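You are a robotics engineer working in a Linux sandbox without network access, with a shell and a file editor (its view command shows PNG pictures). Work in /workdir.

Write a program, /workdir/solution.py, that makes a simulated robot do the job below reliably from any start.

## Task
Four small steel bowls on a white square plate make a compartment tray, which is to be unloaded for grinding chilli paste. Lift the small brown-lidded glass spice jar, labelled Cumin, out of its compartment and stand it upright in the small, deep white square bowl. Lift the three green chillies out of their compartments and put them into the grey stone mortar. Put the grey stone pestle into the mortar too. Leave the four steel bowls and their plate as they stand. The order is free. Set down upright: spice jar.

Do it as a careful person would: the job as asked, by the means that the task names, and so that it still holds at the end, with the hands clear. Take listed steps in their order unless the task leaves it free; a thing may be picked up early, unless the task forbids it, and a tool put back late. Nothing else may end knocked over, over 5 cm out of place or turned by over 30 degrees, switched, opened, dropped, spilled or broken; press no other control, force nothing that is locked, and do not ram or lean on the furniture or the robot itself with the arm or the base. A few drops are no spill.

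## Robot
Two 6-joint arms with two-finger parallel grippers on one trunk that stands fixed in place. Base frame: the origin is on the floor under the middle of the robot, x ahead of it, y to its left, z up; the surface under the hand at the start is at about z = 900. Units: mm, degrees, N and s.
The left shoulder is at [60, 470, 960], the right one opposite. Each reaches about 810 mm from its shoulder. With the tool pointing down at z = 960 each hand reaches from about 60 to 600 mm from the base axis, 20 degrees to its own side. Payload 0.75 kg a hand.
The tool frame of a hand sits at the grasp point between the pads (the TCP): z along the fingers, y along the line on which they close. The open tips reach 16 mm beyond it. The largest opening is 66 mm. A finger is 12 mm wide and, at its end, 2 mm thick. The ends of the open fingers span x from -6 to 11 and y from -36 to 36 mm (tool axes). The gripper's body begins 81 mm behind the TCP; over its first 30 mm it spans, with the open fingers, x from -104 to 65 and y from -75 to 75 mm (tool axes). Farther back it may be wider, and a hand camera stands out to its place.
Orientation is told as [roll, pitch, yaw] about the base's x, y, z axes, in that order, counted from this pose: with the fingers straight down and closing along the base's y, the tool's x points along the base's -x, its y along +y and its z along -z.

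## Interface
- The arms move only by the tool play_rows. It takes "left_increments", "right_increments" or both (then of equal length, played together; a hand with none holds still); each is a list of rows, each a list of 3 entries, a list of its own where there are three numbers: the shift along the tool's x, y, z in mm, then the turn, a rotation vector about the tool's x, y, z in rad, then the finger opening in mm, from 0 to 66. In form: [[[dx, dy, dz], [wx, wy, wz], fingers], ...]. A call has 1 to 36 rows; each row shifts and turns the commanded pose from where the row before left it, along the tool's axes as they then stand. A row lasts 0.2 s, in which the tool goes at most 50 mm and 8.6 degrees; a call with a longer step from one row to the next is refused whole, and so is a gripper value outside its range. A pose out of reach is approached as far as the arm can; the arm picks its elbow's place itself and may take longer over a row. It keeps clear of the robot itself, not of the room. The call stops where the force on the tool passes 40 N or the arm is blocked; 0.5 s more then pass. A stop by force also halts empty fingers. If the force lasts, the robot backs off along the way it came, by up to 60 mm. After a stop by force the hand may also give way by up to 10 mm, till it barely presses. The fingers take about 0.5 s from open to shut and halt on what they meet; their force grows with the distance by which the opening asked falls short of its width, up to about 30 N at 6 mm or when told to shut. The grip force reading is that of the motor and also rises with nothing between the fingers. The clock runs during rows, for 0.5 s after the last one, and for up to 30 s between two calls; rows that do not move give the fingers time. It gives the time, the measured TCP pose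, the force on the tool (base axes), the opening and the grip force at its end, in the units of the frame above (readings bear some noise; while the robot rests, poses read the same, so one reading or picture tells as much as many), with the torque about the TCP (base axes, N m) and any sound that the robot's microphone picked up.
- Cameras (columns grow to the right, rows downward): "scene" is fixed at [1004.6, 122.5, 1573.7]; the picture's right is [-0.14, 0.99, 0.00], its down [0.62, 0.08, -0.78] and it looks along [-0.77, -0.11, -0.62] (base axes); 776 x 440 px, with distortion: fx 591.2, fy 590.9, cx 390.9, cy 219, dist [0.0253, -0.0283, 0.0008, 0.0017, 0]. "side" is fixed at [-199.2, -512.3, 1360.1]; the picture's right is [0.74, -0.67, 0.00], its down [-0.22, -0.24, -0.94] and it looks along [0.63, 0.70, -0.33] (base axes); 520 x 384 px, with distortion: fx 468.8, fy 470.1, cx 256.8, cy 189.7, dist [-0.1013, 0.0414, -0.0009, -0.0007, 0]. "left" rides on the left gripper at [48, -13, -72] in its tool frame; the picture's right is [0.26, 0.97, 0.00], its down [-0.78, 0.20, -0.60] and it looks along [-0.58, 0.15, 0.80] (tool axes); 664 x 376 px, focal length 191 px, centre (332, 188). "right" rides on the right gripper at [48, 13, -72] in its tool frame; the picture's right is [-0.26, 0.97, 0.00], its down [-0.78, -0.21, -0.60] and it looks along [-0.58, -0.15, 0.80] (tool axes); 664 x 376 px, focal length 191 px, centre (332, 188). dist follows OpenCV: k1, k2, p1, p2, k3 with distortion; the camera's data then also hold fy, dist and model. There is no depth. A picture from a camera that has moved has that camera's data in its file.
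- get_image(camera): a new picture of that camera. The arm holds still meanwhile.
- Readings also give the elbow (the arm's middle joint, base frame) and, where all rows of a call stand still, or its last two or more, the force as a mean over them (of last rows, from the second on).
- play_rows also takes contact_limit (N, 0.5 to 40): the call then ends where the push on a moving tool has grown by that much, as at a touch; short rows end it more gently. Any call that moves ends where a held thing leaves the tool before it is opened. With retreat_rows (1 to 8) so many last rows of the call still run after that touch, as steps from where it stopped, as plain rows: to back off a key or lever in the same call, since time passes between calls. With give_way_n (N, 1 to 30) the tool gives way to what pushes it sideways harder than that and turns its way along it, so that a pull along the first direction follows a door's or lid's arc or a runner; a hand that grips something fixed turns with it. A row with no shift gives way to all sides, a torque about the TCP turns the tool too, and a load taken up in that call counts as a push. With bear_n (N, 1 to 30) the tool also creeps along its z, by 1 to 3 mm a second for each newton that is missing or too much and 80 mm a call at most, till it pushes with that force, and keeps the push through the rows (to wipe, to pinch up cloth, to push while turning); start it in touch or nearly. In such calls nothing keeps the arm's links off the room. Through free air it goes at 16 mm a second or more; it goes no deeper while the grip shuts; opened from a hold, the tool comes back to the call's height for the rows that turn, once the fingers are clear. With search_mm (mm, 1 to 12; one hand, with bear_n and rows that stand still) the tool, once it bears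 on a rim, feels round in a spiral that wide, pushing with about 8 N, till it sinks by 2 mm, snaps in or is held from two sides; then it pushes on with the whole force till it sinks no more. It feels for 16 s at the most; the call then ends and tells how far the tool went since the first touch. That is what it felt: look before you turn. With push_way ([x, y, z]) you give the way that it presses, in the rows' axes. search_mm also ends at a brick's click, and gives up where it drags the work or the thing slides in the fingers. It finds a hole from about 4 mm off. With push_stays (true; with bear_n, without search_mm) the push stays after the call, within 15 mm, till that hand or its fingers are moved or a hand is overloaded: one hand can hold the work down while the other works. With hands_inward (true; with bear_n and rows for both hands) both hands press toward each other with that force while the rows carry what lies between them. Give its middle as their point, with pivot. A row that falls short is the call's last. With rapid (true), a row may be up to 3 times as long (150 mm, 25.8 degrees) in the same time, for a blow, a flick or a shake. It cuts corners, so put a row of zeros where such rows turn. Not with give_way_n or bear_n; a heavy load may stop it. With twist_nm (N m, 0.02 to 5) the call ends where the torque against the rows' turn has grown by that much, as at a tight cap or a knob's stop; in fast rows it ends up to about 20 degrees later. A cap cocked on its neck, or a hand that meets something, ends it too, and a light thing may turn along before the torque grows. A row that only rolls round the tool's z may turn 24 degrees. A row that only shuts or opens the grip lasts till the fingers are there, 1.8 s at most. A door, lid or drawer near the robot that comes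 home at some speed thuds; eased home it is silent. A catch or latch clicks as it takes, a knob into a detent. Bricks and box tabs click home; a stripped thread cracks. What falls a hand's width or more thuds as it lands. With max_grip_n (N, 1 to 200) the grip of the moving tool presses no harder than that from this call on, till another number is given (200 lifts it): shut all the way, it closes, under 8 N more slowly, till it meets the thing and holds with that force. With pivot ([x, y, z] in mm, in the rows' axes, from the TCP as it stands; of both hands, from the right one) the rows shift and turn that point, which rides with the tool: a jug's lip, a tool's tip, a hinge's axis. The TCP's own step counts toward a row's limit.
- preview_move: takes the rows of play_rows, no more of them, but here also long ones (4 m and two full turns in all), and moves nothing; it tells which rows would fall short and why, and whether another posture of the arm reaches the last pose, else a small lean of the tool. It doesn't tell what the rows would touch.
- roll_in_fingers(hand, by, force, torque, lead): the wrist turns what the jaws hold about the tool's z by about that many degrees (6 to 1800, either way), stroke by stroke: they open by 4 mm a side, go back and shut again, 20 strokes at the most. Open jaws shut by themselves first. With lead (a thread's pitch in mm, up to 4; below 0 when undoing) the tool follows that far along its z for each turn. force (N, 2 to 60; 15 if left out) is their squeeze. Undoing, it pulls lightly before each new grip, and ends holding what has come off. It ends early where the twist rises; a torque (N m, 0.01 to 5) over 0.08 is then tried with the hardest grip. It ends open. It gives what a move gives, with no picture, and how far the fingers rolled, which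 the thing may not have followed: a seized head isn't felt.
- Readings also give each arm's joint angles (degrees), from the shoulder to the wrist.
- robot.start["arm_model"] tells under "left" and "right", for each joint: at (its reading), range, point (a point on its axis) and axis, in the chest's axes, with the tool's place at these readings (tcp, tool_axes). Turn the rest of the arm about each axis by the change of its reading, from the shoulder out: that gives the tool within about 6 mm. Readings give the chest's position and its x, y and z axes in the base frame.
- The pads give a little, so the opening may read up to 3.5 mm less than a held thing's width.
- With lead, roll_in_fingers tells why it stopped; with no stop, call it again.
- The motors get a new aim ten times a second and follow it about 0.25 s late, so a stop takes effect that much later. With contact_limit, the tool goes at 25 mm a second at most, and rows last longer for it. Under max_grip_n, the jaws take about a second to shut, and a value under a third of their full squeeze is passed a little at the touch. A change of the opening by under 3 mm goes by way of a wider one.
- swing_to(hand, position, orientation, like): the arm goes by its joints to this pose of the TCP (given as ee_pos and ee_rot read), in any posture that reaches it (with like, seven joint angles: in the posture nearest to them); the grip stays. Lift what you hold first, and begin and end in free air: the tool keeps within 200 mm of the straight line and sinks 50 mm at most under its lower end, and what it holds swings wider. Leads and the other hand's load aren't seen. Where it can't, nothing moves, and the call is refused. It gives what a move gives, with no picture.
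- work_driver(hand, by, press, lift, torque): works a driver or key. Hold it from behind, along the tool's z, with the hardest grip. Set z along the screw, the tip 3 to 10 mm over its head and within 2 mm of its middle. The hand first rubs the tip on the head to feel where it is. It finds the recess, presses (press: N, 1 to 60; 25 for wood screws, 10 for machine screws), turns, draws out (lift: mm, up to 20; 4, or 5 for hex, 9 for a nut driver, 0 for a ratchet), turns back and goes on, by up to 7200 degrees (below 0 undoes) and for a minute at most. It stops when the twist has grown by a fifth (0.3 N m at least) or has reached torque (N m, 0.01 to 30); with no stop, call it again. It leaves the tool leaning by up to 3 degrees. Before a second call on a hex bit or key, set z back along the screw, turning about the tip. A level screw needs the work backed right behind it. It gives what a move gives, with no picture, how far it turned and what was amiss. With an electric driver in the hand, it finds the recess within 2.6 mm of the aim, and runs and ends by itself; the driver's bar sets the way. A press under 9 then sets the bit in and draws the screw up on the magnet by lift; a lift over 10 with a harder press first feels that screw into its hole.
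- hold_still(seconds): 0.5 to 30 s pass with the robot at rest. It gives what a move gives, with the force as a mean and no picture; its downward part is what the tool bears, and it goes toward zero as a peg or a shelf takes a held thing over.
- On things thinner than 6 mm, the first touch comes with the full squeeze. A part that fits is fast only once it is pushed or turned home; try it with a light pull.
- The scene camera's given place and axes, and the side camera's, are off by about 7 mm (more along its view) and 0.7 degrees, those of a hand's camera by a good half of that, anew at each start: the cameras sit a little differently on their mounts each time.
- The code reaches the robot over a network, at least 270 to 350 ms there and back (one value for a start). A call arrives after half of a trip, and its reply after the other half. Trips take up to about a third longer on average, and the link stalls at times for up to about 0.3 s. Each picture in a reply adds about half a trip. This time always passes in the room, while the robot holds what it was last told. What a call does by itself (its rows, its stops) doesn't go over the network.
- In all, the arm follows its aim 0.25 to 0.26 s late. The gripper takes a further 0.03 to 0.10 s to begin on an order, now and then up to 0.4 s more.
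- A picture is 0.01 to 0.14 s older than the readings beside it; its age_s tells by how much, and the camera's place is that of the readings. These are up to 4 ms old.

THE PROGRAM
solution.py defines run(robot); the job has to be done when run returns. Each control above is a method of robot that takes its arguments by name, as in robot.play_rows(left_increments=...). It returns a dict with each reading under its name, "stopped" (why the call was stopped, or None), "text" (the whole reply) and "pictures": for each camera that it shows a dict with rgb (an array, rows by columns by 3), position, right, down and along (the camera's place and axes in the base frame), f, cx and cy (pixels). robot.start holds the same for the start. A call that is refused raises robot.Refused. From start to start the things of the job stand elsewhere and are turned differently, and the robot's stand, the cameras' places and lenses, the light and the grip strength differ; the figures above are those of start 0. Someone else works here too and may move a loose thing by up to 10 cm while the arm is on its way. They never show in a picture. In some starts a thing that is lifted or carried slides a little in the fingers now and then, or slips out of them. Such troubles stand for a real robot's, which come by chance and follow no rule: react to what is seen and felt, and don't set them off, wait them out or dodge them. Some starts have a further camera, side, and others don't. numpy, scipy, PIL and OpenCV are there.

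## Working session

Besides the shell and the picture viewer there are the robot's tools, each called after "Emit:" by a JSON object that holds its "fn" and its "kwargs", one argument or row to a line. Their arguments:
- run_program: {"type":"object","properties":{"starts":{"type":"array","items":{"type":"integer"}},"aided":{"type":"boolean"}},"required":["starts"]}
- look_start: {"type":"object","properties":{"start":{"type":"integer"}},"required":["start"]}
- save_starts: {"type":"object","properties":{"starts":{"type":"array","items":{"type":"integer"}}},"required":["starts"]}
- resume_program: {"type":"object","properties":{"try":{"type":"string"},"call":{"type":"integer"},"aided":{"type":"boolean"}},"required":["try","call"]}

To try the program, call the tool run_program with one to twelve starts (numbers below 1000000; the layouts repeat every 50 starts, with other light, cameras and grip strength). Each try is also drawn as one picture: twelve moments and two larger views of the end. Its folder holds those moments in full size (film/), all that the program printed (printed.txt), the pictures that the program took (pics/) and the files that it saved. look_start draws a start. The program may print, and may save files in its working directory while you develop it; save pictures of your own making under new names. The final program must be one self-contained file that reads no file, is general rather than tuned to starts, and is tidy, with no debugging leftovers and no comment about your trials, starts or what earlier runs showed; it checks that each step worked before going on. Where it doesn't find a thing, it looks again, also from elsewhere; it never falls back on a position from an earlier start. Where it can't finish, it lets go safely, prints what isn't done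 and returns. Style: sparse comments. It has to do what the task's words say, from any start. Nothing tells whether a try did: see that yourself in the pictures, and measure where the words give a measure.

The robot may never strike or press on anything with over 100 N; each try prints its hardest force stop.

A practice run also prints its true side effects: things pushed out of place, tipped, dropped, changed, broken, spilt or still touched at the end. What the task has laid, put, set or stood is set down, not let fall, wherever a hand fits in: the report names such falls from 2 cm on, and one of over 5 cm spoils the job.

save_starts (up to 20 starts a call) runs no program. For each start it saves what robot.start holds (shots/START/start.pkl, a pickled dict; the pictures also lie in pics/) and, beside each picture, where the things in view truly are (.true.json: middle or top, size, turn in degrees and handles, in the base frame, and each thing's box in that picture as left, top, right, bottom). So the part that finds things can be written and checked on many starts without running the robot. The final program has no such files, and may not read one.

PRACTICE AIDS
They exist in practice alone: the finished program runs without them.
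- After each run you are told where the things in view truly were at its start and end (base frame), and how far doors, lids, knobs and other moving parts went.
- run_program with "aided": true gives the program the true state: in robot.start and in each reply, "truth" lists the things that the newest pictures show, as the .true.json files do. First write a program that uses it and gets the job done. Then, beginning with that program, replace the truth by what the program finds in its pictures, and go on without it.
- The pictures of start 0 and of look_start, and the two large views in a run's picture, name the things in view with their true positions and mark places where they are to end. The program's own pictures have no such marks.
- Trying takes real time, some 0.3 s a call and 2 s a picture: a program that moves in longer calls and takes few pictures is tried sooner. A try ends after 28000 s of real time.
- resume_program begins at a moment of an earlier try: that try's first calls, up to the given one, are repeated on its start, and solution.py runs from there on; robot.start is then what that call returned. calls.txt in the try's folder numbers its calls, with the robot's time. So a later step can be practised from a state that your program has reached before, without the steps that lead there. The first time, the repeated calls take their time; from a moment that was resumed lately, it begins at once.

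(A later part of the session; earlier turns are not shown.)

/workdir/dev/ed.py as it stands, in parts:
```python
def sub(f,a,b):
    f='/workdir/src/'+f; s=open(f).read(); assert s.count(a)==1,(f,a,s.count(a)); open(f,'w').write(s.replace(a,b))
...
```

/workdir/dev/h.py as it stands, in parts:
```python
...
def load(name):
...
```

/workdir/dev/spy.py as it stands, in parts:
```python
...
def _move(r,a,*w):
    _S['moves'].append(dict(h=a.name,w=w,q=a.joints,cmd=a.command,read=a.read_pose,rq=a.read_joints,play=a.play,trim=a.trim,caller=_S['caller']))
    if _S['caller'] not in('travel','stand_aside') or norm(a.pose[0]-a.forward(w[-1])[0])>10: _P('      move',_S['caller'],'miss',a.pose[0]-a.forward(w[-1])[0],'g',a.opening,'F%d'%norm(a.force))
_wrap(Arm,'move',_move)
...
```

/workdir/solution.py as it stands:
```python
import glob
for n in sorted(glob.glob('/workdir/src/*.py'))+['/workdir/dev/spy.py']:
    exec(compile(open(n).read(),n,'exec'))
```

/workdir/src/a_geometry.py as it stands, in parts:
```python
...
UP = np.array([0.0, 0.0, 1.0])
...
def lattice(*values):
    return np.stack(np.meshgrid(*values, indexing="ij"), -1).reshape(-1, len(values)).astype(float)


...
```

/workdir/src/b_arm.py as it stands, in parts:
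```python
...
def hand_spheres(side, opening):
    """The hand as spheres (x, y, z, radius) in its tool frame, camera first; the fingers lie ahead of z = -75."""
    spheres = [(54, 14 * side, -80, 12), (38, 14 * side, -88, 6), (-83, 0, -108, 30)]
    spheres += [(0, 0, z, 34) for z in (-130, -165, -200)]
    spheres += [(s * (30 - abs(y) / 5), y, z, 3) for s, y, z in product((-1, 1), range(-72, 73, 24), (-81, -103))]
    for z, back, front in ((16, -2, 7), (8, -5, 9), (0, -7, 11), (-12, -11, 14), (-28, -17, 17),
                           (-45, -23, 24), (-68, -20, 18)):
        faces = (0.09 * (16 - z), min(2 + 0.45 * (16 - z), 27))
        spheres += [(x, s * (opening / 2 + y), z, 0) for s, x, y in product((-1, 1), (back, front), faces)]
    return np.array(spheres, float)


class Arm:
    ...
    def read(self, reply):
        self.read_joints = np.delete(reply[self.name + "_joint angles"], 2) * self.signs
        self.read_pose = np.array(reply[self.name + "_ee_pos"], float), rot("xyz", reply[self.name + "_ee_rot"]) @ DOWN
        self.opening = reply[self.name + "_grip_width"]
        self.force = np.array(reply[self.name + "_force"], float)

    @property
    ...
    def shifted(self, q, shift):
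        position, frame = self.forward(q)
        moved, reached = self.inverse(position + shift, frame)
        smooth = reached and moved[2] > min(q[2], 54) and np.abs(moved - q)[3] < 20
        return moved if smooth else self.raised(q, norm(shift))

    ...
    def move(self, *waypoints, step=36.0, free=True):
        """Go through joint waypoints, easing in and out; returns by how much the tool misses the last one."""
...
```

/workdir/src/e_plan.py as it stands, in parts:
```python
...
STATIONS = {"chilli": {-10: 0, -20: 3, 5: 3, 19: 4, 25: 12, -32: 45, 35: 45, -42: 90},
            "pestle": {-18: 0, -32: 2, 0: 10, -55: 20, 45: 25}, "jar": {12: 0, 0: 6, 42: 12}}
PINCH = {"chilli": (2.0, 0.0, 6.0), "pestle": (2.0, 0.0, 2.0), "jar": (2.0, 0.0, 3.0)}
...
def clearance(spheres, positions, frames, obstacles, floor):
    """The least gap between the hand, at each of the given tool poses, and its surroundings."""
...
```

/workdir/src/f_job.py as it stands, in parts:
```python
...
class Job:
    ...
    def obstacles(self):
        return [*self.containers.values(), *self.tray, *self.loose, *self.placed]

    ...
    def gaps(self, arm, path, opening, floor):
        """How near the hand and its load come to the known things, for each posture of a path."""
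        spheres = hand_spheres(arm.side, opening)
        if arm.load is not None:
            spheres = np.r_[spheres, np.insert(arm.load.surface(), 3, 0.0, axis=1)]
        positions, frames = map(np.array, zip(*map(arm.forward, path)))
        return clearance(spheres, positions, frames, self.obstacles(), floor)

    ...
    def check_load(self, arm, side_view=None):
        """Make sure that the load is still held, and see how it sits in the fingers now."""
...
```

```bash
cd /workdir && cat src/f_job.py
```

```text
# ---------------------------------------------------------------- the job

COUNT = {"jar": 1, "chilli": 3, "pestle": 1}
SQUEEZE = {"jar": 22, "chilli": 11, "pestle": 200}
SURE = {"jar": 0.3, "chilli": 0.33, "pestle": 0.37, "mortar": 0.2, "bowl": 0.35}
LEEWAY = {**FREEDOM, "jar": np.array([1, 1, 1, 0.1, 0.1, 0.1, 0, 0])}  # one camera alone misjudges the jar's tilt
GIVE = {"jar": (15, 1.5, 1.4, 0, 2, 0.2, 0.3, 0), "chilli": (4, 1.5, 4, 2, 2, 2, 3, 2),  # likely sizes of the slips
        "pestle": (7, 1.5, 22, 0, 2, 2, 3, 0)}
PARKED = np.array([0, -20, 90, 0, 90, 0.0])
HEADROOM = COUNTER + 85

# Viewpoints of the left hand (point, distance, tilt, roll); the right hand mirrors them.
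WALL_VIEWS = [((600, 350, 1130), 290, 65, -55), ((620, 200, 1150), 290, 75, 0), ((560, 150, 1100), 290, 60, 55)]
SURVEY_VIEWS = [((370, 300, 930), 400, 10, 55), ((470, 200, 930), 400, 20, 55), ((350, 60, 930), 400, 18, 30),
                ((500, 20, 930), 390, 24, 15), ((370, -110, 930), 400, 30, -45), ((420, 200, 930), 380, 12, -10)]
WIDER_VIEWS = [((280, 400, 910), 330, 0, 20), ((520, 420, 910), 330, 16, 0), ((620, 220, 910), 350, 24, -30),
               ((620, -40, 910), 360, 30, 0), ((440, 100, 910), 310, 0, -70), ((270, 100, 910), 330, 0, -20)]

Grasp = namedtuple("Grasp", "cost arm station q stopovers")


class Job:
    def __init__(self, robot):
        self.robot = robot
        self.arms = [Arm(robot, "right"), Arm(robot, "left")]
        self.eyes = {arm: Eye(arm) for arm in self.arms}
        self.containers, self.tray, self.tray_untouched = {}, [], True
        self.loose, self.placed, self.delivered = [], [], []
        self.views, self.missed, self.failed = [], [], []

    def other(self, arm):
        return self.arms[1 - self.arms.index(arm)]

    def arm_beside(self, thing):
        return self.arms[int(thing.centre[1] > 0)]

    def obstacles(self):
        return [*self.containers.values(), *self.tray, *self.loose, *self.placed]

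    def goals(self, arm, kind):
        container = self.containers[CONTAINER[kind]]
        later = {self.arm_beside(thing) for thing in self.loose if CONTAINER[thing.kind] == container.kind}
        return goals(arm, kind, container, self.placed, [other.bearing(container.centre) for other in later])

    # moving and looking

    def gaps(self, arm, path, opening, floor):
        """How near the hand and its load come to the known things, for each posture of a path."""
        spheres = hand_spheres(arm.side, opening)
        if arm.load is not None:
            spheres = np.r_[spheres, np.insert(arm.load.surface(), 3, 0.0, axis=1)]
        positions, frames = map(np.array, zip(*map(arm.forward, path)))
        return clearance(spheres, positions, frames, self.obstacles(), floor)

    def travel(self, arm, q):
        """Move to a posture by a route that stays above everything on the counter."""
        ends = [(joints, arm.forward(joints)[0][2]) for joints in (arm.joints, q)]
        for top in min(ends[0][1], ends[1][1]) + np.arange(0, 240, 15):
            route = [arm.shifted(joints, max(top - height, 0) * UP) for joints, height in ends]
            if self.gaps(arm, np.linspace(*route, 16), OPEN, HEADROOM).min() > 20:
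                break
        other = self.other(arm)
        mine = np.concatenate([arm.body(joints) for joints in (*np.linspace(*route, 10), q)])
        theirs = other.body(other.joints)
        if (norm(mine[:, None, :3] - theirs[:, :3]) - mine[:, 3:] - theirs[:, 3]).min() < 35:
            self.stand_aside(other)
        arm.move(*route, q)

    def stand_aside(self, arm):
        if arm.load is None:
            arm.move(arm.raised(arm.joints, max(1130 - arm.pose[0][2], 0)), PARKED)
        else:
            position, frame = arm.pose
            frame = rot("z", 10 * arm.side - arm.joints[0]) @ frame
            aside = arm.inverse(arm.shoulder + 480 * heading(10 * arm.side) + 190 * UP, frame)[0]
            arm.move(arm.shifted(arm.joints, max(1150 - position[2], 0) * UP), aside)

    def view(self, arm):
        return View(self.eyes[arm], self.other(arm))

    def showing(self, thing, views):
        """Those of the views in which a good part of a thing is not hidden behind the dishes."""
        dishes = [*self.containers.values(), *self.tray]
        return [view for view in (view.past(dishes, thing) for view in views) if judge(thing, view)[1] > 0.3]

    def look(self, arm, point, distance, tilt, roll=0):
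        self.travel(arm, self.eyes[arm].aimed_at(point, distance, tilt, roll))
        return self.view(arm)

    def tour(self, viewpoints):
        views = []
        for arm in self.arms:
            if norm(self.other(arm).joints - PARKED) > 15:
                self.stand_aside(self.other(arm))
            arm.grip = OPEN
            views += [self.look(arm, (x, -arm.side * y, z), distance, tilt, -arm.side * roll)
                      for (x, y, z), distance, tilt, roll in viewpoints]
        return views

    def watch(self, arm, container):
        q = self.eyes[arm].aimed_at(container.centre + 75 * UP, 350, 38)
        if np.abs(q - arm.joints).max() > 4 or arm.grip < OPEN:
            arm.grip = OPEN
            self.travel(arm, q)

    # taking stock

    def calibrate(self):
        room = room_frame(self.robot.start["pictures"]["scene"])
        views = self.tour(WALL_VIEWS + SURVEY_VIEWS)
        for eye in self.eyes.values():
            own = [view for view in views if view.eye is eye]
            eye.calibrate_mount(own)
            eye.calibrate_joints(own, room)
            eye.calibrate_colour(own[len(WALL_VIEWS):])
            self.views += own[len(WALL_VIEWS):]
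        for view in self.views:
            view.place()
        fits = [find_container(kind, self.views) for kind in ("bowl", "mortar")]
        fits += find("pestle", self.views)[:1] + find("jar", self.views)[:1]
        align(self.arms, [thing for thing, score in fits if score > 0.7 * SURE[thing.kind]], self.views)
        for view in self.views:
            view.place()

    def read_views(self):
        """Sort what the views show into loose and placed things; returns the sightings that are in doubt."""
        fits = [find_container(kind, self.views) for kind in ("bowl", "mortar")]
        self.containers = {thing.kind: thing for thing, score in fits if score > SURE[thing.kind]}
        self.loose, self.placed, doubtful = [], [], []
        for kind, count in COUNT.items():
            container = self.containers.get(CONTAINER[kind])
            if container is None:
                continue
            delivered, things = [thing for thing in self.delivered if thing.kind == kind], []
            for thing, score in find(kind, self.views, count):
                surplus = kind != "jar" and len(things) + len(delivered) >= count
                if score > SURE[kind] + (0.2 if kind == "chilli" and juts_from(container, thing) else 0.1 * surplus):
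                    things.append(thing)
                elif score > 0.5 * SURE[kind] and (kind == "jar" or not juts_from(container, thing)):
                    doubtful.append(thing)
            loose = [thing for thing in things[:count] if not is_placed(thing, container)]
            self.loose += loose
            # rods hide each other in the mortar, so one that was put there and lies nowhere else counts as placed
            self.placed += (things if kind == "jar" else delivered[::-1])[:count - len(loose)]
        return doubtful

    def clear_up(self, doubtful):
        """Look closely at doubtful sightings of what is lacking, and for rods that fell into the mortar."""
        for thing in doubtful:
            for arm in (self.arm_beside(thing), self.other(self.arm_beside(thing))):
                with suppress(Setback):
                    if thing.kind in self.lacking(self.loose + self.placed):
                        thing = self.inspect(arm, thing)[0]
                        placed = is_placed(thing, self.containers[CONTAINER[thing.kind]])
                        (self.placed if placed else self.loose).append(thing)
                    break
        mortar = self.containers.get("mortar")
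        for kind, sure in (("chilli", 0.35), ("pestle", 0.26)) if mortar else ():
            for thing, score in find_inside(kind, mortar, self.views):
                if score > sure and is_placed(thing, mortar) and kind in self.lacking(self.loose + self.placed):
                    self.placed.append(thing)

    def lacking(self, things):
        return [kind for kind, count in COUNT.items() for _ in range(count - sum(t.kind == kind for t in things))]

    def take_stock(self):
        if self.views:
            self.views = self.tour(SURVEY_VIEWS)
        else:
            self.calibrate()
        self.read_views()
        if self.lacking(self.loose + self.placed):
            self.views += self.tour(WIDER_VIEWS)
            self.clear_up(self.read_views())
        self.delivered = [thing for thing in self.delivered if CONTAINER[thing.kind] not in self.containers]
        self.delivered += self.placed
        if self.tray_untouched:
            self.tray = tray_under([thing for thing in self.loose
                                    if thing.kind != "pestle" and thing.centre[2] > COUNTER + 35])

    def failures(self, thing):
        return sum(other.kind == thing.kind and norm(other.centre - thing.centre) < 35 for other in self.failed)

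    def next_things(self):
        """The jar stands in the chillies' way, and the pestle goes in only when all else is seen to be in place."""
        def rank(thing):
            room_at_stem = min([other.distance(thing.point(50)[None])[0] for other in self.loose
                                if other is not thing and other.kind == "chilli"] + [20])
            return self.failures(thing) // 2, list(COUNT).index(thing.kind), -room_at_stem - thing.centre[0] / 3
        things = sorted((thing for thing in self.loose if self.failures(thing) < 4), key=rank)
        return [thing for thing in things if thing.kind != "pestle"] or things

    # picking

    def best_grasp(self, thing, at_hand=None, stopovers=None):
        plans = []
        for arm in self.arms:
            places = stopovers or self.goals(arm, thing.kind)
            cost, station, q = plan_pick(arm, thing, places, self.obstacles(), self.missed)
            plans.append(Grasp(cost - 10 * (arm is at_hand), arm, station, q, stopovers))
        return min(plans, key=lambda plan: plan.cost)

    def choose_grasp(self, thing, at_hand=None):
        """Where no hand can both take a thing and deliver it, it is laid on the counter in between."""
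        grasp = self.best_grasp(thing, at_hand)
        if grasp.cost > 120:
            poses, costs = resting_places(thing.kind, self.obstacles(), 0)
            costs += [min(self.best_grasp(poses[i]).cost, 999) + 80 for i in range(len(costs))]
            grasp = min(grasp, self.best_grasp(thing, at_hand, (poses, costs)), key=lambda plan: plan.cost)
        if grasp.q is None:
            raise Setback(f"no hand can take the {thing.kind} as it lies")
        return grasp

    def inspect(self, arm, thing, roll=0):
        arm.grip = OPEN
        views = [self.look(arm, thing.centre, 270, 36), self.look(arm, thing.centre, 260, 0, roll)]
        views = self.showing(thing, views) or sorted(self.views, key=lambda v: np.prod(judge(thing, v)))[-2:]
        thing, score = fit_either_way(thing, views, 6 * LEEWAY[thing.kind], 5.0)
        if score < 0.8 * SURE[thing.kind] or judge(thing, views[-1])[0] < 1.2 * SURE[thing.kind]:
            raise Setback(f"the {thing.kind} is not where it was seen")
        return thing, views

    def pick(self, thing):
        kind, arm, grasp = thing.kind, None, self.choose_grasp(thing)
        for _ in self.arms:
            if grasp.arm is not arm:
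                arm = grasp.arm
                self.watch(self.other(arm), self.containers[CONTAINER[kind]])
                thing, views = self.inspect(arm, thing, grasp.q[5])
                grasp = self.choose_grasp(thing, arm)
        _, arm, station, q, _ = grasp
        position, frame = arm.forward(q)
        reach, width = position - thing.point(station), thing.shape.width_at(station)
        arm.grip = gape(width)
        self.travel(arm, arm.shifted(q, -80 * frame[:, 2]))
        self.missed.append(thing.point(station))  # until the grasp has proved good
        for back in (40 if kind == "jar" else 26, 0):
            views += self.showing(thing, [self.view(arm)]) * 2
            thing = refine(thing, views, 4 * LEEWAY[kind])[0]
            if judge(thing, views[-1])[0] < 0.7 * SURE[kind]:
                raise Setback(f"the {kind} has moved")
            q = arm.inverse(thing.point(station) + reach, frame)[0]
            miss = norm(arm.move(arm.shifted(q, -back * frame[:, 2]), step=16))
            if miss > 15:
                raise Setback(f"something keeps the fingers from the {kind}")
        if miss > 3:
            arm.move(q)
        self.tray_untouched = False
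        arm.set_grip(0, max_grip_n=SQUEEZE[kind])
        if not 0.3 < arm.opening / width < 1.45:
            raise Setback(f"the fingers missed the {kind}")
        arm.take(thing)
        arm.taken_at = q
        arm.move(arm.shifted(q, 70 * UP), step=18)
        self.check_load(arm)
        self.missed.pop()
        return grasp

    def check_load(self, arm, side_view=None):
        """Make sure that the load is still held, and see how it sits in the fingers now."""
        arm.check_hold()
        position, frame = arm.pose
        thing = arm.load.moved(position, frame)
        pinch, give = position + frame @ PINCH[thing.kind], np.array(GIVE[thing.kind])
        ways = (slips(thing, pinch, frame) * give[:, None])[give > 0]
        seen, score = refine(thing, [self.view(arm)], ways, loyalty=0.01)
        if score > 0.22:
            thing = seen
        if side_view and thing.kind == "chilli":
            seen = fit_from_aside(thing, slips(thing, pinch, frame), side_view)
            score, share = judge(seen, side_view)
            if score > 0.6 and share > 0.25:
                thing = seen
        arm.take(thing)

    # placing

    def find_again(self, container, helper):
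        self.stand_aside(self.other(helper))
        views = []
        for shifts in ([(0, 0, 50), (-60, 30, 50), (60, -30, 50)], [(0, 110, 50), (0, -110, 50)]):
            views += [self.look(helper, container.centre + shift, 360, 16) for shift in shifts]
            seen, score = find_container(container.kind, views, container.centre[:2], (144, 144))
            if score > SURE[seen.kind]:
                return seen
        raise Setback(f"the {container.kind} is not to be seen")

    def follow(self, container, view):
        """Check on a container in the free hand's view; returns whether it stands where it was known to."""
        helper = view.eye.arm
        seen, score = find_container(container.kind, [view], container.centre[:2], (108, 108))
        if score > 0.5 * SURE[seen.kind] and norm(seen.centre - container.centre) < 14:
            return True
        seen = self.find_again(container, helper)
        shift = seen.centre - container.centre
        if norm(shift) < 10:
            return True
        self.containers[seen.kind] = seen
        for thing in self.placed:
            thing.centre += shift * (CONTAINER[thing.kind] == seen.kind)
        self.watch(helper, seen)
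        return False

    def over(self, arm, q, level):
        """The posture above `q` in which the lowest point of the load is at the given level."""
        return arm.shifted(q, (level - arm.load.moved(*arm.forward(q)).surface()[:, 2].min()) * UP)

    def deliver(self, arm):
        kind, aim, steady, blocked = arm.load.kind, None, False, []
        for attempt in range(12):
            container = self.containers[CONTAINER[kind]]
            rim = COUNTER + container.shape.high
            q = plan_place(arm, self.goals(arm, kind), self.obstacles(), blocked)
            if q is None:
                raise Setback(f"the {arm.name} hand cannot bring the {kind} into the {container.kind}")
            (position, frame), above = arm.forward(q), self.over(arm, q, rim + 35)
            if steady and norm(frame - aim).max() < 0.15 * attempt:
                if norm(arm.pose[0] - arm.forward(above)[0]) > 50:
                    self.travel(arm, above)
                arm.move(self.over(arm, q, rim + 12), step=18)
                if self.lower(arm, q) < min(18 + 6 * len(blocked), 36):
                    self.placed.append(arm.load.moved(*arm.pose))
                    self.delivered.append(self.placed[-1])
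                    return self.release(arm)
                blocked.append(position)
                arm.move(above, step=18)
            else:
                self.travel(arm, above)
            aim = frame
            self.watch(self.other(arm), container)
            side_view = self.view(self.other(arm))
            self.check_load(arm, side_view)
            steady = self.follow(container, side_view)
        raise Setback(f"the {kind} cannot be set down in the {container.kind}")

    def lay_aside(self, arm, places=None):
        places = places or resting_places(arm.load.kind, self.obstacles(), -250 * arm.side)
        q = plan_place(arm, places, self.obstacles())
        if q is None:
            raise Setback(f"there is no room to lay the {arm.load.kind} down")
        self.travel(arm, arm.shifted(q, 90 * UP))
        arm.move(arm.shifted(q, 45 * UP), step=18)
        if self.lower(arm, q) > 35:
            raise Setback(f"something is in the way of the {arm.load.kind}")
        self.release(arm)

    def put_back(self, arm):
        path = [arm.shifted(arm.taken_at, height * UP) for height in range(130, -1, -5)]
        touching = self.gaps(arm, path, arm.opening, COUNTER) < 0
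        self.travel(arm, path[0])
        self.lower(arm, path[touching.argmax() if touching.any() else -1])
        self.release(arm)

    def lower(self, arm, q):
        """Bring the load down; returns how far above its aim it has come to rest."""
        arm.check_hold()
        miss = arm.move(arm.shifted(q, 30 * UP), q, step=13, free=False)
        arm.check_hold()
        return miss[2]

    def release(self, arm):
        arm.load = None
        arm.move(arm.joints, free=False)  # takes the strain off, so that the hand does not jump as it opens
        arm.set_grip(arm.opening + 14, wait=4)
        back = arm.shifted(arm.joints, -36 * arm.pose[1][:, 2])
        arm.move(back, step=16, free=False)
        arm.grip = min(arm.grip + 20, OPEN)
        arm.move(arm.shifted(back, 70 * UP), step=20)

    # the whole

    def attempt(self, step, *arguments):
        try:
            step(*arguments)
            return True
        except Setback as trouble:
            print(trouble)
            return False

    def transfer(self, thing):
        self.loose.remove(thing)
        grasp = self.pick(thing)
        if grasp.stopovers:
            self.lay_aside(grasp.arm, grasp.stopovers)
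        else:
            self.deliver(grasp.arm)

    def free_hands(self):
        for arm in self.arms:
            for way in (self.deliver, self.lay_aside, self.put_back):
                if arm.holding:
                    self.attempt(way, arm)
            if arm.load is not None or arm.pose[0][2] < HEADROOM + 50:
                self.attempt(self.release, arm)

    def carry_out(self):
        for rounds_left in range(14, -1, -1):
            if self.attempt(self.take_stock):
                things = self.next_things()
                if not things or not rounds_left:
                    break
                for thing in things:
                    if not self.attempt(self.transfer, thing):
                        self.failed.append(thing)
                        break
            self.free_hands()
        for arm in self.arms:
            self.attempt(self.stand_aside, arm)
        for kind in self.lacking(self.placed):
            print(f"Not done: a {kind} is not known to be in the {CONTAINER[kind]}.")


def run(robot):
    Job(robot).carry_out()
```

```bash
cd /workdir && dev/L 032_start252 100 250 | cut -c1-190 | head -90
```

```text
 103 inspect v19 0.52 jar(398,-123,960) az0 el90 err[-5,0,3] y-90 t0 z907-1007 0.67/1.0 0.59/1.0
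 103 plan right -3 12 [ 46. 6. 108. 0. 29. 0.] 0.2s
 107 pick v20 0.62 jar(399,-123,959) az54 el89 err[-4,0,2] y-90 t0 z907-1007 0.68/1.0 0.59/1.0 0.71/1.0
 110 move pick miss [-1.9 -1.6 -2.3] g 66.1 F8
 110 pick v21 0.60 jar(403,-120,957) az34 el89 err[0,3,0] y-90 t0 z907-1007 0.53/1.0 0.70/1.0 0.72/1.0
 113 move pick miss [1.2 0.5 0.3] g 66.1 F14
 115 grip 0.0 -> 41.0 [ 405. -118.3 973.9]
 117 move pick miss [-1.2 0.2 -4.4] g 41.0 F11
 117 check_load v22 0.38 jar(399,-123,1022) az44 el85 err[-1,2,1] y-90 t1 z970-1071 0.53/0.7
 117 place [65. 25. 82. -0. 33. 0.] [310.5 68.4 966.7] jar(310,65,951) az58 el88
 123 NUDGE [ 403. -123.] [ 0. -4. 0.] call 54 ['travel', 'move', 'trace', 'play_rows']
 123 SETBACK TEST DROP jar at [ 371. -30. 1093.] call 54
 124 SWING [54.9 11. 77.9 0.1 52.1 0.1]
 127 grip 14.0 -> 13.9 [ 371. -29.5 1094.1]
 132 RELEASED jar err [-35. -47. 156.] z [899.0, 944.0] moved [0. 0. 0.] z [899.0, 944.0]
 140 MOVED square bowl [-10. 22. 0.] yaw -89.0 -78.0 v23
 181 find bowl v34/12 0.72 bowl(299,86,900) err[-4,1,0]
 181 find mortar v34/12 0.47 mortar(488,61,900) err[-4,1,0]
 181 find jar v34/12 | 0.47 jar(400,17,925) az67 el-4 err[-4,4,3] y-21 t90 z899-944 | 0.19 
 181 find chilli v34/12 | 0.86 chilli(398,-230,948) az-75 el-2 err[-4,-1,3] y-76 t20 z932-959 | 0.80 chilli(494,-129,946) az-90 el6 err[-3,-6,-3] y-90 t1 z938-961 | 0.74 
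 181 find pestle v34/12 | 0.62 pestle(400,299,921) az-113 el1 err[-5,2,2] y-113 t0 z900-939 | 0.28 
 181 STOCK doubt 2 loose ['jar', 'chilli', 'chilli', 'chilli', 'pestle'] placed []
 181 PICK jar(400,17,925) az67 el-4 err[-4,4,3] y-21 t90 z899-944 call 85 rss 317
 181 plan left 175 0 [-61. 33. 71. 24. 59. 39.] RELAY 1.7s
 203 inspect v36 0.49 jar(400,17,927) az66 el-3 err[-4,4,5] y-21 t90 z899-944 0.64/1.0 0.59/1.0
 203 plan left 168 0 [-61. 30. 75. 27. 54. 37.] RELAY 1.6s
 213 pick v37 0.67 jar(401,15,922) az66 el-4 err[-3,2,0] y-21 t90 z899-944 0.52/1.0 0.62/1.0 0.85/1.0
 216 move pick miss [-1.7 -0.5 1.8] g 65.8 F7
 216 pick v38 0.72 jar(401,15,922) az66 el-3 err[-3,2,0] y-21 t90 z899-944 0.61/1.0 0.85/1.0 0.87/1.0
 218 move pick miss [-0.6 0.7 1.6] g 66.2 F19
 220 grip 0.0 -> 43.1 [401. 12.4 928.8]
 223 move pick miss [ -3.3 -1.1 -14.3] g 42.2 F12
 223 MOVED mortar [16. -3. 0.] yaw 177.0 -177.0 v39
 223 check_load v39 0.00 jar(397,15,979) az66 el-3 err[-9,5,-1] y-42 t122 z931-1029 -0.27/0.8
 223 place [-38. 17. 95. 0. 49. 111.] [447.8 175.8 926.9] jar(449,180,921) az28 el1
 229 SETBACK TEST DROP jar at [ 440. 114. 1051.] call 100
 230 SWING [-46.3 18.6 69.3 8.6 71.7 86.6]
 233 grip 14.1 -> 14.0 [ 441.5 115.8 1053.7]
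 238 RELEASED jar err [ 43. 147. 123.] z [892.0, 951.0] moved [0. 0. 0.] z [892.0, 951.0]
 247 MOVED square bowl [-4. 2. 0.] yaw -35.0 -35.0 v40
```

```bash
cd /workdir && echo '{"seed":0,"rows":[5,40],"most":2,"jar":0,"chilli":0,"pestle":0,"until":1100}' > dev/drop.json && cat dev/h.py | head -40 && python3 - <<'E'
import pickle,numpy as np
from PIL import Image
d=pickle.load(open('runs/032_start252/log.pkl','rb')) if __import__('os').path.exists('runs/032_start252/log.pkl') else None
V=d['views']
for i in range(34,42):
    print(i,V[i]['clock'],V[i]['h'],[(t['name'],t['centre'],t['yaw'],t['tilt']) for t in V[i]['truth'] if t['name'] in('square bowl','mortar')])
im=np.concatenate([np.concatenate([V[i]['picture']['rgb'] for i in r],1) for r in((36,37),(38,39))],0)
Image.fromarray(im).save('dev/g1.png')
E
```

```text
import sys,pickle,json,time,types,glob,os
for n in sorted(glob.glob('/workdir/src/*.py')): exec(compile(open(n).read(),n,'exec'))
np.set_printoptions(suppress=True,linewidth=200,precision=1)
KIND={'spice jar':'jar','square bowl':'bowl','chilli':'chilli','mortar':'mortar','pestle':'pestle'}
def things(T):
    out=[]
    for t in T:
        k=KIND.get(t['name'])
        if k in('chilli','pestle'): out.append(Thing(k,t['centre'],frame_along(heading(t['yaw']))))
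        elif k=='jar': out.append(Thing(k,np.add(t['centre'],[0,0,1.5])))
        elif k: out.append(Thing(k,t['centre'][:2]+[900],rot('z',t['yaw'])))
    return out
def survey_data(s):
    log,st=pickle.load(open(f'/workdir/runs/007_start{s}/log.pkl','rb'))
    rb=types.SimpleNamespace(start=st); A={h:Arm(rb,h) for h in('right','left')}; E={h:Eye(A[h]) for h in A}
    V=[];T={}
    for e in log:
        for t in e['truth']: T[t['name'],tuple(np.round(np.array(t['centre'])/30+.37))]=t
        h=e['cam']
        if h not in A: continue
        a=A[h]; a.read_joints=e['q'][h]; a.read_pose=a.forward(a.read_joints); a.opening=e['g'][h]
        rb.get_image=lambda camera:dict(pictures={h:e['pic']})
        o=A['left' if h=='right' else 'right']; o.read_joints=e['q'][o.name]; v=View(E[h],o); v.tag=e['tag']; V.append(v)
    return A,E,V,things(T.values())
def draw(v,W,col=(255,0,255),im=None,sc=1):
    if im is None: im=cv2.resize(v.picture['rgb'][:,:,::-1],None,fx=sc,fy=sc,interpolation=cv2.INTER_CUBIC)
    for t in W:
        for cue,pr in PROBES[t.kind].items():
            P=silhouette(t.varied(np.zeros((1,8))),pr,v.position)[0][0]
            for u in (v.project(P)+.5)*sc-.5:
                if abs(u).max()<3000: cv2.circle(im,tuple(u.round().astype(int).tolist()),1,col,-1)
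    return im
def sheet(f,ims,n=3):
    ims=list(ims)
    while len(ims)%n: ims.append(ims[0]*0)
    cv2.imwrite(f,np.vstack([np.hstack(ims[i:i+n]) for i in range(0,len(ims),n)]))

def err(t,W):
    u=min((w for w in W if w.kind==t.kind),key=lambda w:norm(w.centre-t.centre))
    a=np.degrees(np.arccos(np.clip(abs(t.frame[:,0]@u.frame[:,0]) if t.kind=='bowl' else t.axis@u.axis,-1,1)))
34 181.4 left [('square bowl', [303.0, 85.0, 929.0], -78.0, 0), ('mortar', [492.0, 60.0, 945.0], 177.0, 0)]
35 198.9 left [('square bowl', [303.0, 85.0, 929.0], -78.0, 0), ('mortar', [492.0, 60.0, 945.0], 177.0, 0)]
36 203.4 left [('square bowl', [303.0, 85.0, 929.0], -78.0, 0), ('mortar', [492.0, 60.0, 945.0], 177.0, 0)]
37 213.4 left [('square bowl', [303.0, 85.0, 929.0], -78.0, 0), ('mortar', [492.0, 60.0, 945.0], 177.0, 0)]
38 216.2 left [('square bowl', [300.0, 69.0, 945.0], -60.0, 34), ('mortar', [492.0, 60.0, 945.0], 177.0, 0)]
39 223.3 left [('square bowl', [276.0, 80.0, 929.0], -35.0, 0), ('mortar', [508.0, 57.0, 945.0], -177.0, 0)]
40 247.5 right [('square bowl', [272.0, 82.0, 929.0], -35.0, 0), ('mortar', [508.0, 57.0, 945.0], -177.0, 0)]
41 249.9 right [('square bowl', [272.0, 82.0, 929.0], -35.0, 0), ('mortar', [508.0, 57.0, 945.0], -177.0, 0)]
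```

View /workdir/dev/g1.png

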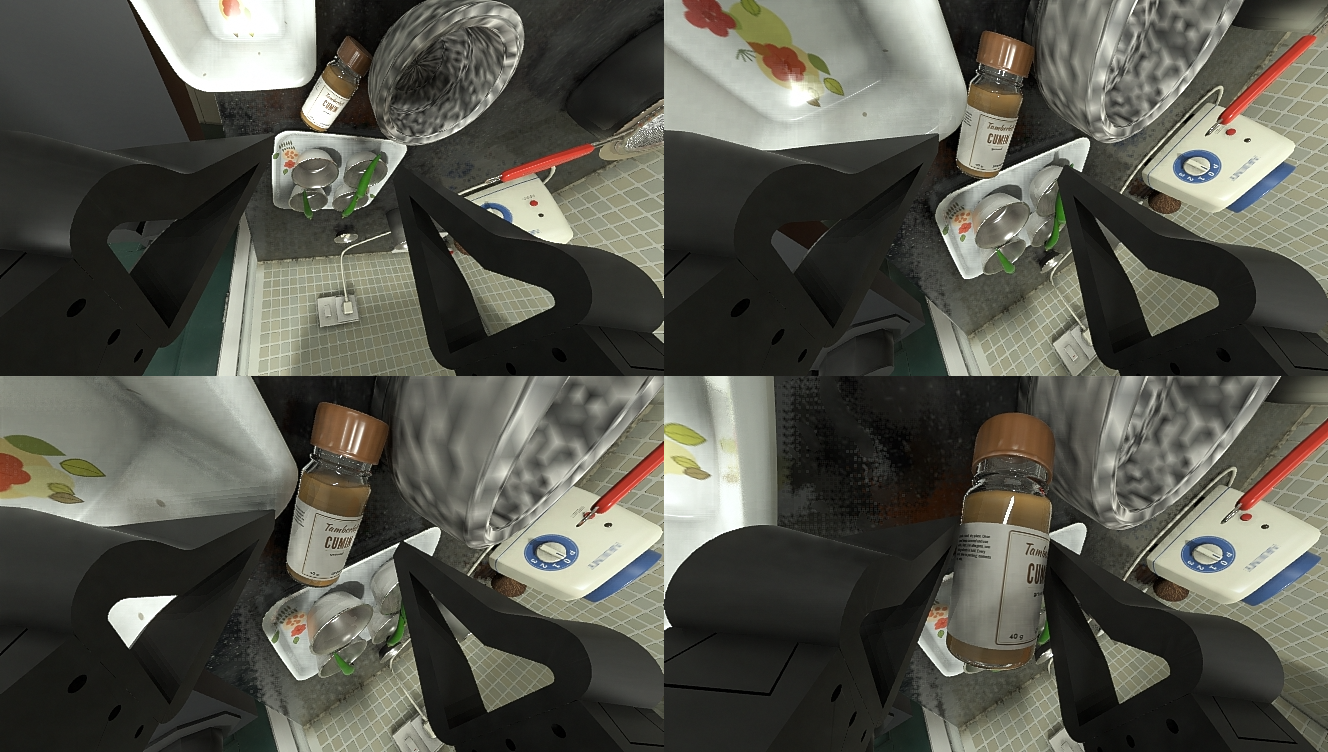

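```bash
cd /workdir && cp -r src src_032 && cat dev/ed.py && cat dev/p1.py && cd dev && python3 - <<'E'
from ed import *
sub(A,'''        self.force = np.array(reply[self.name + "_force"], float)
''','')
sub(A,'''    for z, back, front in ((16, -2, 7), (8, -5, 9), (0, -7, 11), (-12, -11, 14), (-28, -17, 17),
                           (-45, -23, 24), (-68, -20, 18)):
''','''    for z, back, front in ((16, -2, 7), (8, -5, 9), (0, -7, 11), (-9, -10, 13), (-18, -13, 15), (-27, -17, 17),
                           (-36, -20, 20), (-45, -23, 24), (-56, -22, 22), (-68, -20, 18)):
''')
sub(P,'''"jar": {12: 0, 0: 6, 42: 12}}''','''"jar": {12: 0, 0: 6, 42: 12, -28: 25}}''')
sub(J,'''    def gaps(self, arm, path, opening, floor):
''','''    def gaps(self, arm, path, opening, floor, obstacles=None):
''')
sub(J,'''        return clearance(spheres, positions, frames, self.obstacles(), floor)
''','''        return clearance(spheres, positions, frames, obstacles or self.obstacles(), floor)
''')
sub(J,'''        arm.move(arm.shifted(q, 70 * UP), step=18)
        self.check_load(arm)
        self.missed.pop()
        return grasp
''','''        self.lift(arm, q)
        self.check_load(arm)
        self.missed.pop()
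        return grasp

    def lift(self, arm, q):
        """Raise the load straight up, or aslant where it would catch under a container's rim."""
        def room(top):
            return min(4, *self.gaps(arm, np.linspace(q, top, 8)[2:], arm.opening, 0, self.containers.values()))
        tops = [arm.shifted(q, shift) for shift in lattice((0, -25, 25), (0, -25, 25), [70])]
        arm.move(max(tops, key=room), step=18)
''')
E
sed -i "s/,'F%d'%norm(a.force))/)/" spy.py; grep -n "force" spy.py ../src/*.py
```

```text
def sub(f,a,b):
    f='/workdir/src/'+f; s=open(f).read(); assert s.count(a)==1,(f,a,s.count(a)); open(f,'w').write(s.replace(a,b))
def between(f,a,b,new):
    f='/workdir/src/'+f; s=open(f).read(); i=s.index(a); j=s.index(b,i) if b else len(s); open(f,'w').write(s[:i]+new+s[j:])
G,A,C,D,P,J='a_geometry.py b_arm.py c_eye.py d_see.py e_plan.py f_job.py'.split()
from h import *
np.set_printoptions(precision=0)
def layout(s):
    d=pickle.load(open(f'/workdir/shots/{s}/start.pkl','rb'))
    T=json.load(open(glob.glob(f'/workdir/shots/{s}/pics/*scene*true.json')[0])); T=T if isinstance(T,list) else T['things']
    J=Job(types.SimpleNamespace(start=d)); W=things(T)
    J.containers={t.kind:t for t in W if t.kind not in COUNT}; J.loose=[t for t in W if t.kind in COUNT]
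    J.tray=tray_under([t for t in J.loose if t.kind!='pestle'])
    return J
if __name__=='__main__':
  for s in map(int,sys.argv[1:]):
    J=layout(s); out='%d'%s; t0=time.process_time()
    for t in [t for t in J.next_things() if t.kind!="pestle"]+[t for t in J.loose if t.kind=="pestle"]:
        J.loose.remove(t); obs=J.obstacles()
        c,st,q,a=min([(*plan_pick(a,t,J.goals(a,t.kind),obs,[]),a) for a in J.arms],key=lambda p:p[0])
        if q is None: out+=' |%s NONE'%t.kind[0]; continue
        p,f=a.forward(q); a.load=t.moved(-f.T@p,f.T); a.opening=t.shape.width_at(st)-1; r=plan_place(a,J.goals(a,t.kind),obs)
        if r is None: out+=' |%s NOPLACE'%t.kind[0]; continue
        u=a.load.moved(*a.forward(r)); J.placed.append(u)
        w=u.axis*np.sign(u.axis[2]); m=J.containers['mortar'].centre
        out+=' |%s%s %d s%d t%d g%d %ssl%d az%d r%d z%d'%(t.kind[0],a.name[0].upper(),c,st,np.degrees(np.arccos(-a.forward(r)[1][2,2])),clearance(hand_spheres(a.side,gape(a.opening+1)),a.forward(r)[0][None],a.forward(r)[1][None],[J.containers['mortar']],0)[0],'T' if u.axis[2]>0 else '',np.degrees(np.arcsin(w[2])),np.degrees(np.arctan2(w[1],w[0])),norm((u.centre-m)[:2]),u.centre[2]-900) if t.kind!='jar' else ' %d'%norm((m-J.arms[0].shoulder)[:2])
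    print(out,'%.0fs'%(time.process_time()-t0))
```

```bash
cd /workdir/dev && export OMP_NUM_THREADS=1 OPENBLAS_NUM_THREADS=1 && ls ../shots | tr '\n' ' '; (timeout 500 python3 p1.py 0 1 2 3 4 5 6 7 8 9 > o1.txt 2>&1 &  timeout 500 python3 p1.py 10 11 12 13 14 15 16 17 18 19 > o2.txt 2>&1; wait); cat o1.txt o2.txt | sed -E 's/ az-?[0-9]+ r[0-9]+ z[0-9]+//g'; cat > lint.py <<'E'
import ast,sys,re,collections
s=open(sys.argv[1]).read(); t=ast.parse(s)
names=collections.Counter(re.findall(r'[A-Za-z_]\w*',re.sub(r'""".*?"""|#[^\n]*','',s,flags=re.S)))
print('once:',[n for n in {getattr(x,'name',None) or getattr(x,'id',None) or getattr(x,'arg',None) or getattr(x,'attr',None) for x in ast.walk(t) if isinstance(x,(ast.FunctionDef,ast.ClassDef,ast.alias,ast.arg)) or isinstance(getattr(x,'ctx',0),ast.Store)} if n and names[n]==1])
for f in ast.walk(t):
    if isinstance(f,ast.FunctionDef):
        st={x.id for x in ast.walk(f) if isinstance(x,ast.Name) and isinstance(x.ctx,ast.Store)}|{a.arg for a in f.args.args}
        ld={x.id for x in ast.walk(f) if isinstance(x,ast.Name) and isinstance(x.ctx,ast.Load)}
        u=st-ld-{'_','self'}
        if u: print(f.name,u)
print('long',[i+1 for i,l in enumerate(s.splitlines()) if len(l)>120])
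E
cat ../src/*.py > all.py; python3 lint.py all.py
```

```text
0 1 10 11 12 13 14 15 16 17 18 19 2 3 4 5 6 7 8 9 0 746 |cR 71 s19 t73 g7 Tsl81 |cL 54 s-10 t25 g9 sl58 |cR 58 s-20 t64 g7 sl82 |pL 11 s-32 t58 g10 sl56 17s
1 690 |cR 26 s-10 t48 g9 sl65 |cR 51 s-20 t61 g6 sl62 |cR 38 s-20 t51 g10 sl67 |pL 12 s-32 t64 g11 sl68 12s
2 683 |cR 24 s-10 t49 g9 sl65 |cR 49 s5 t48 g7 Tsl64 |cR 42 s-20 t49 g11 sl64 |pL 15 s-32 t76 g15 sl74 11s
3 684 |cR 24 s-10 t48 g9 sl65 |cR 49 s5 t49 g7 Tsl64 |cR 42 s-20 t49 g11 sl64 |pL 16 s-18 t76 g12 sl84 12s
4 678 |cR 20 s-10 t52 g11 sl73 |cR 47 s5 t46 g9 Tsl61 |cR 32 s-20 t55 g7 sl63 |pL 10 s-18 t73 g12 sl84 12s
5 681 |cR 22 s-10 t51 g11 sl73 |cR 47 s5 t49 g8 Tsl64 |cR 39 s-20 t49 g11 sl64 |pL 14 s-18 t82 g11 sl79 12s
6 700 |cR 29 s-10 t58 g6 sl74 |cR 48 s-20 t61 g6 sl61 |cR 44 s-20 t64 g7 sl67 |pL 9 s-32 t82 g8 sl73 14s
7 701 |cR 30 s-10 t57 g6 sl74 |cR 49 s-20 t61 g6 sl61 |cR 45 s-20 t64 g7 sl67 |pL 10 s-32 t75 g15 sl74 14s
8 707 |cR 44 s-10 t55 g10 sl66 |cR 71 s-20 t70 g6 sl63 |cR 49 s-20 t61 g7 sl67 |pL 10 s-32 t76 g10 sl74 17s
9 734 |cR 68 s19 t66 g8 Tsl69 |cR 78 s-20 t70 g7 sl65 |cR 61 s-20 t67 g8 sl75 |pL 5 s-18 t79 g9 sl84 18s
10 747 |cR 78 s19 t72 g7 Tsl81 |cR 85 s19 t67 g8 Tsl77 |cR 65 s19 t82 g10 Tsl75 |pL 5 s-32 t58 g10 sl56 18s
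11 680 |cR 23 s-10 t52 g10 sl73 |cR 48 s5 t49 g9 Tsl66 |cR 37 s-20 t52 g10 sl65 |pL 13 s-18 t85 g9 sl77 10s
12 691 |cR 28 s-10 t49 g9 sl64 |cR 50 s-10 t55 g6 sl58 |cR 40 s-20 t52 g10 sl65 |pL 17 s-18 t79 g12 sl82 10s
13 731 |cR 66 s19 t70 g9 Tsl78 |cL 61 s-10 t39 g6 sl64 |cR 52 s-20 t67 g6 sl70 |pL 6 s-18 t79 g8 sl78 17s
14 673 |cR 18 s-10 t49 g10 sl70 |cR 44 s5 t49 g9 Tsl69 |cR 33 s-10 t46 g8 sl71 |pL 8 s-32 t73 g16 sl74 12s
15 709 |cR 37 s-10 t55 g10 sl66 |cR 57 s-20 t67 g8 sl65 |cR 49 s-20 t66 g8 sl75 |pL 5 s-18 t79 g8 sl83 15s
16 766 |cR 84 s19 t75 g6 Tsl75 |cL 80 s-20 t34 g11 sl61 |cR 65 s19 t82 g10 Tsl75 |pL 6 s-18 t73 g12 sl84 16s
17 747 |cR 71 s19 t73 g7 Tsl81 |cL 52 s-10 t25 g9 sl58 |cR 58 s-20 t63 g7 sl82 |pL 10 s-32 t82 g9 sl73 17s
18 603 |cR 5 s-10 t37 g9 sl55 |cR 37 s5 t43 g11 Tsl60 |cR 18 s-10 t46 g10 sl59 |pL 12 s-18 t78 g11 sl85 7s
19 613 |cR 5 s-10 t37 g9 sl55 |cR 37 s5 t42 g11 Tsl60 |cR 18 s-10 t46 g10 sl59 |pL 14 s-18 t76 g12 sl84 8s
once: ['numpy', '__getitem__']
long []
```

```bash
cd /workdir && cat src/*.py > solution.py && python3 -c "import solution" && rm -rf __pycache__ && wc solution.py
```

```text
 1424  8795 72601 solution.py
```

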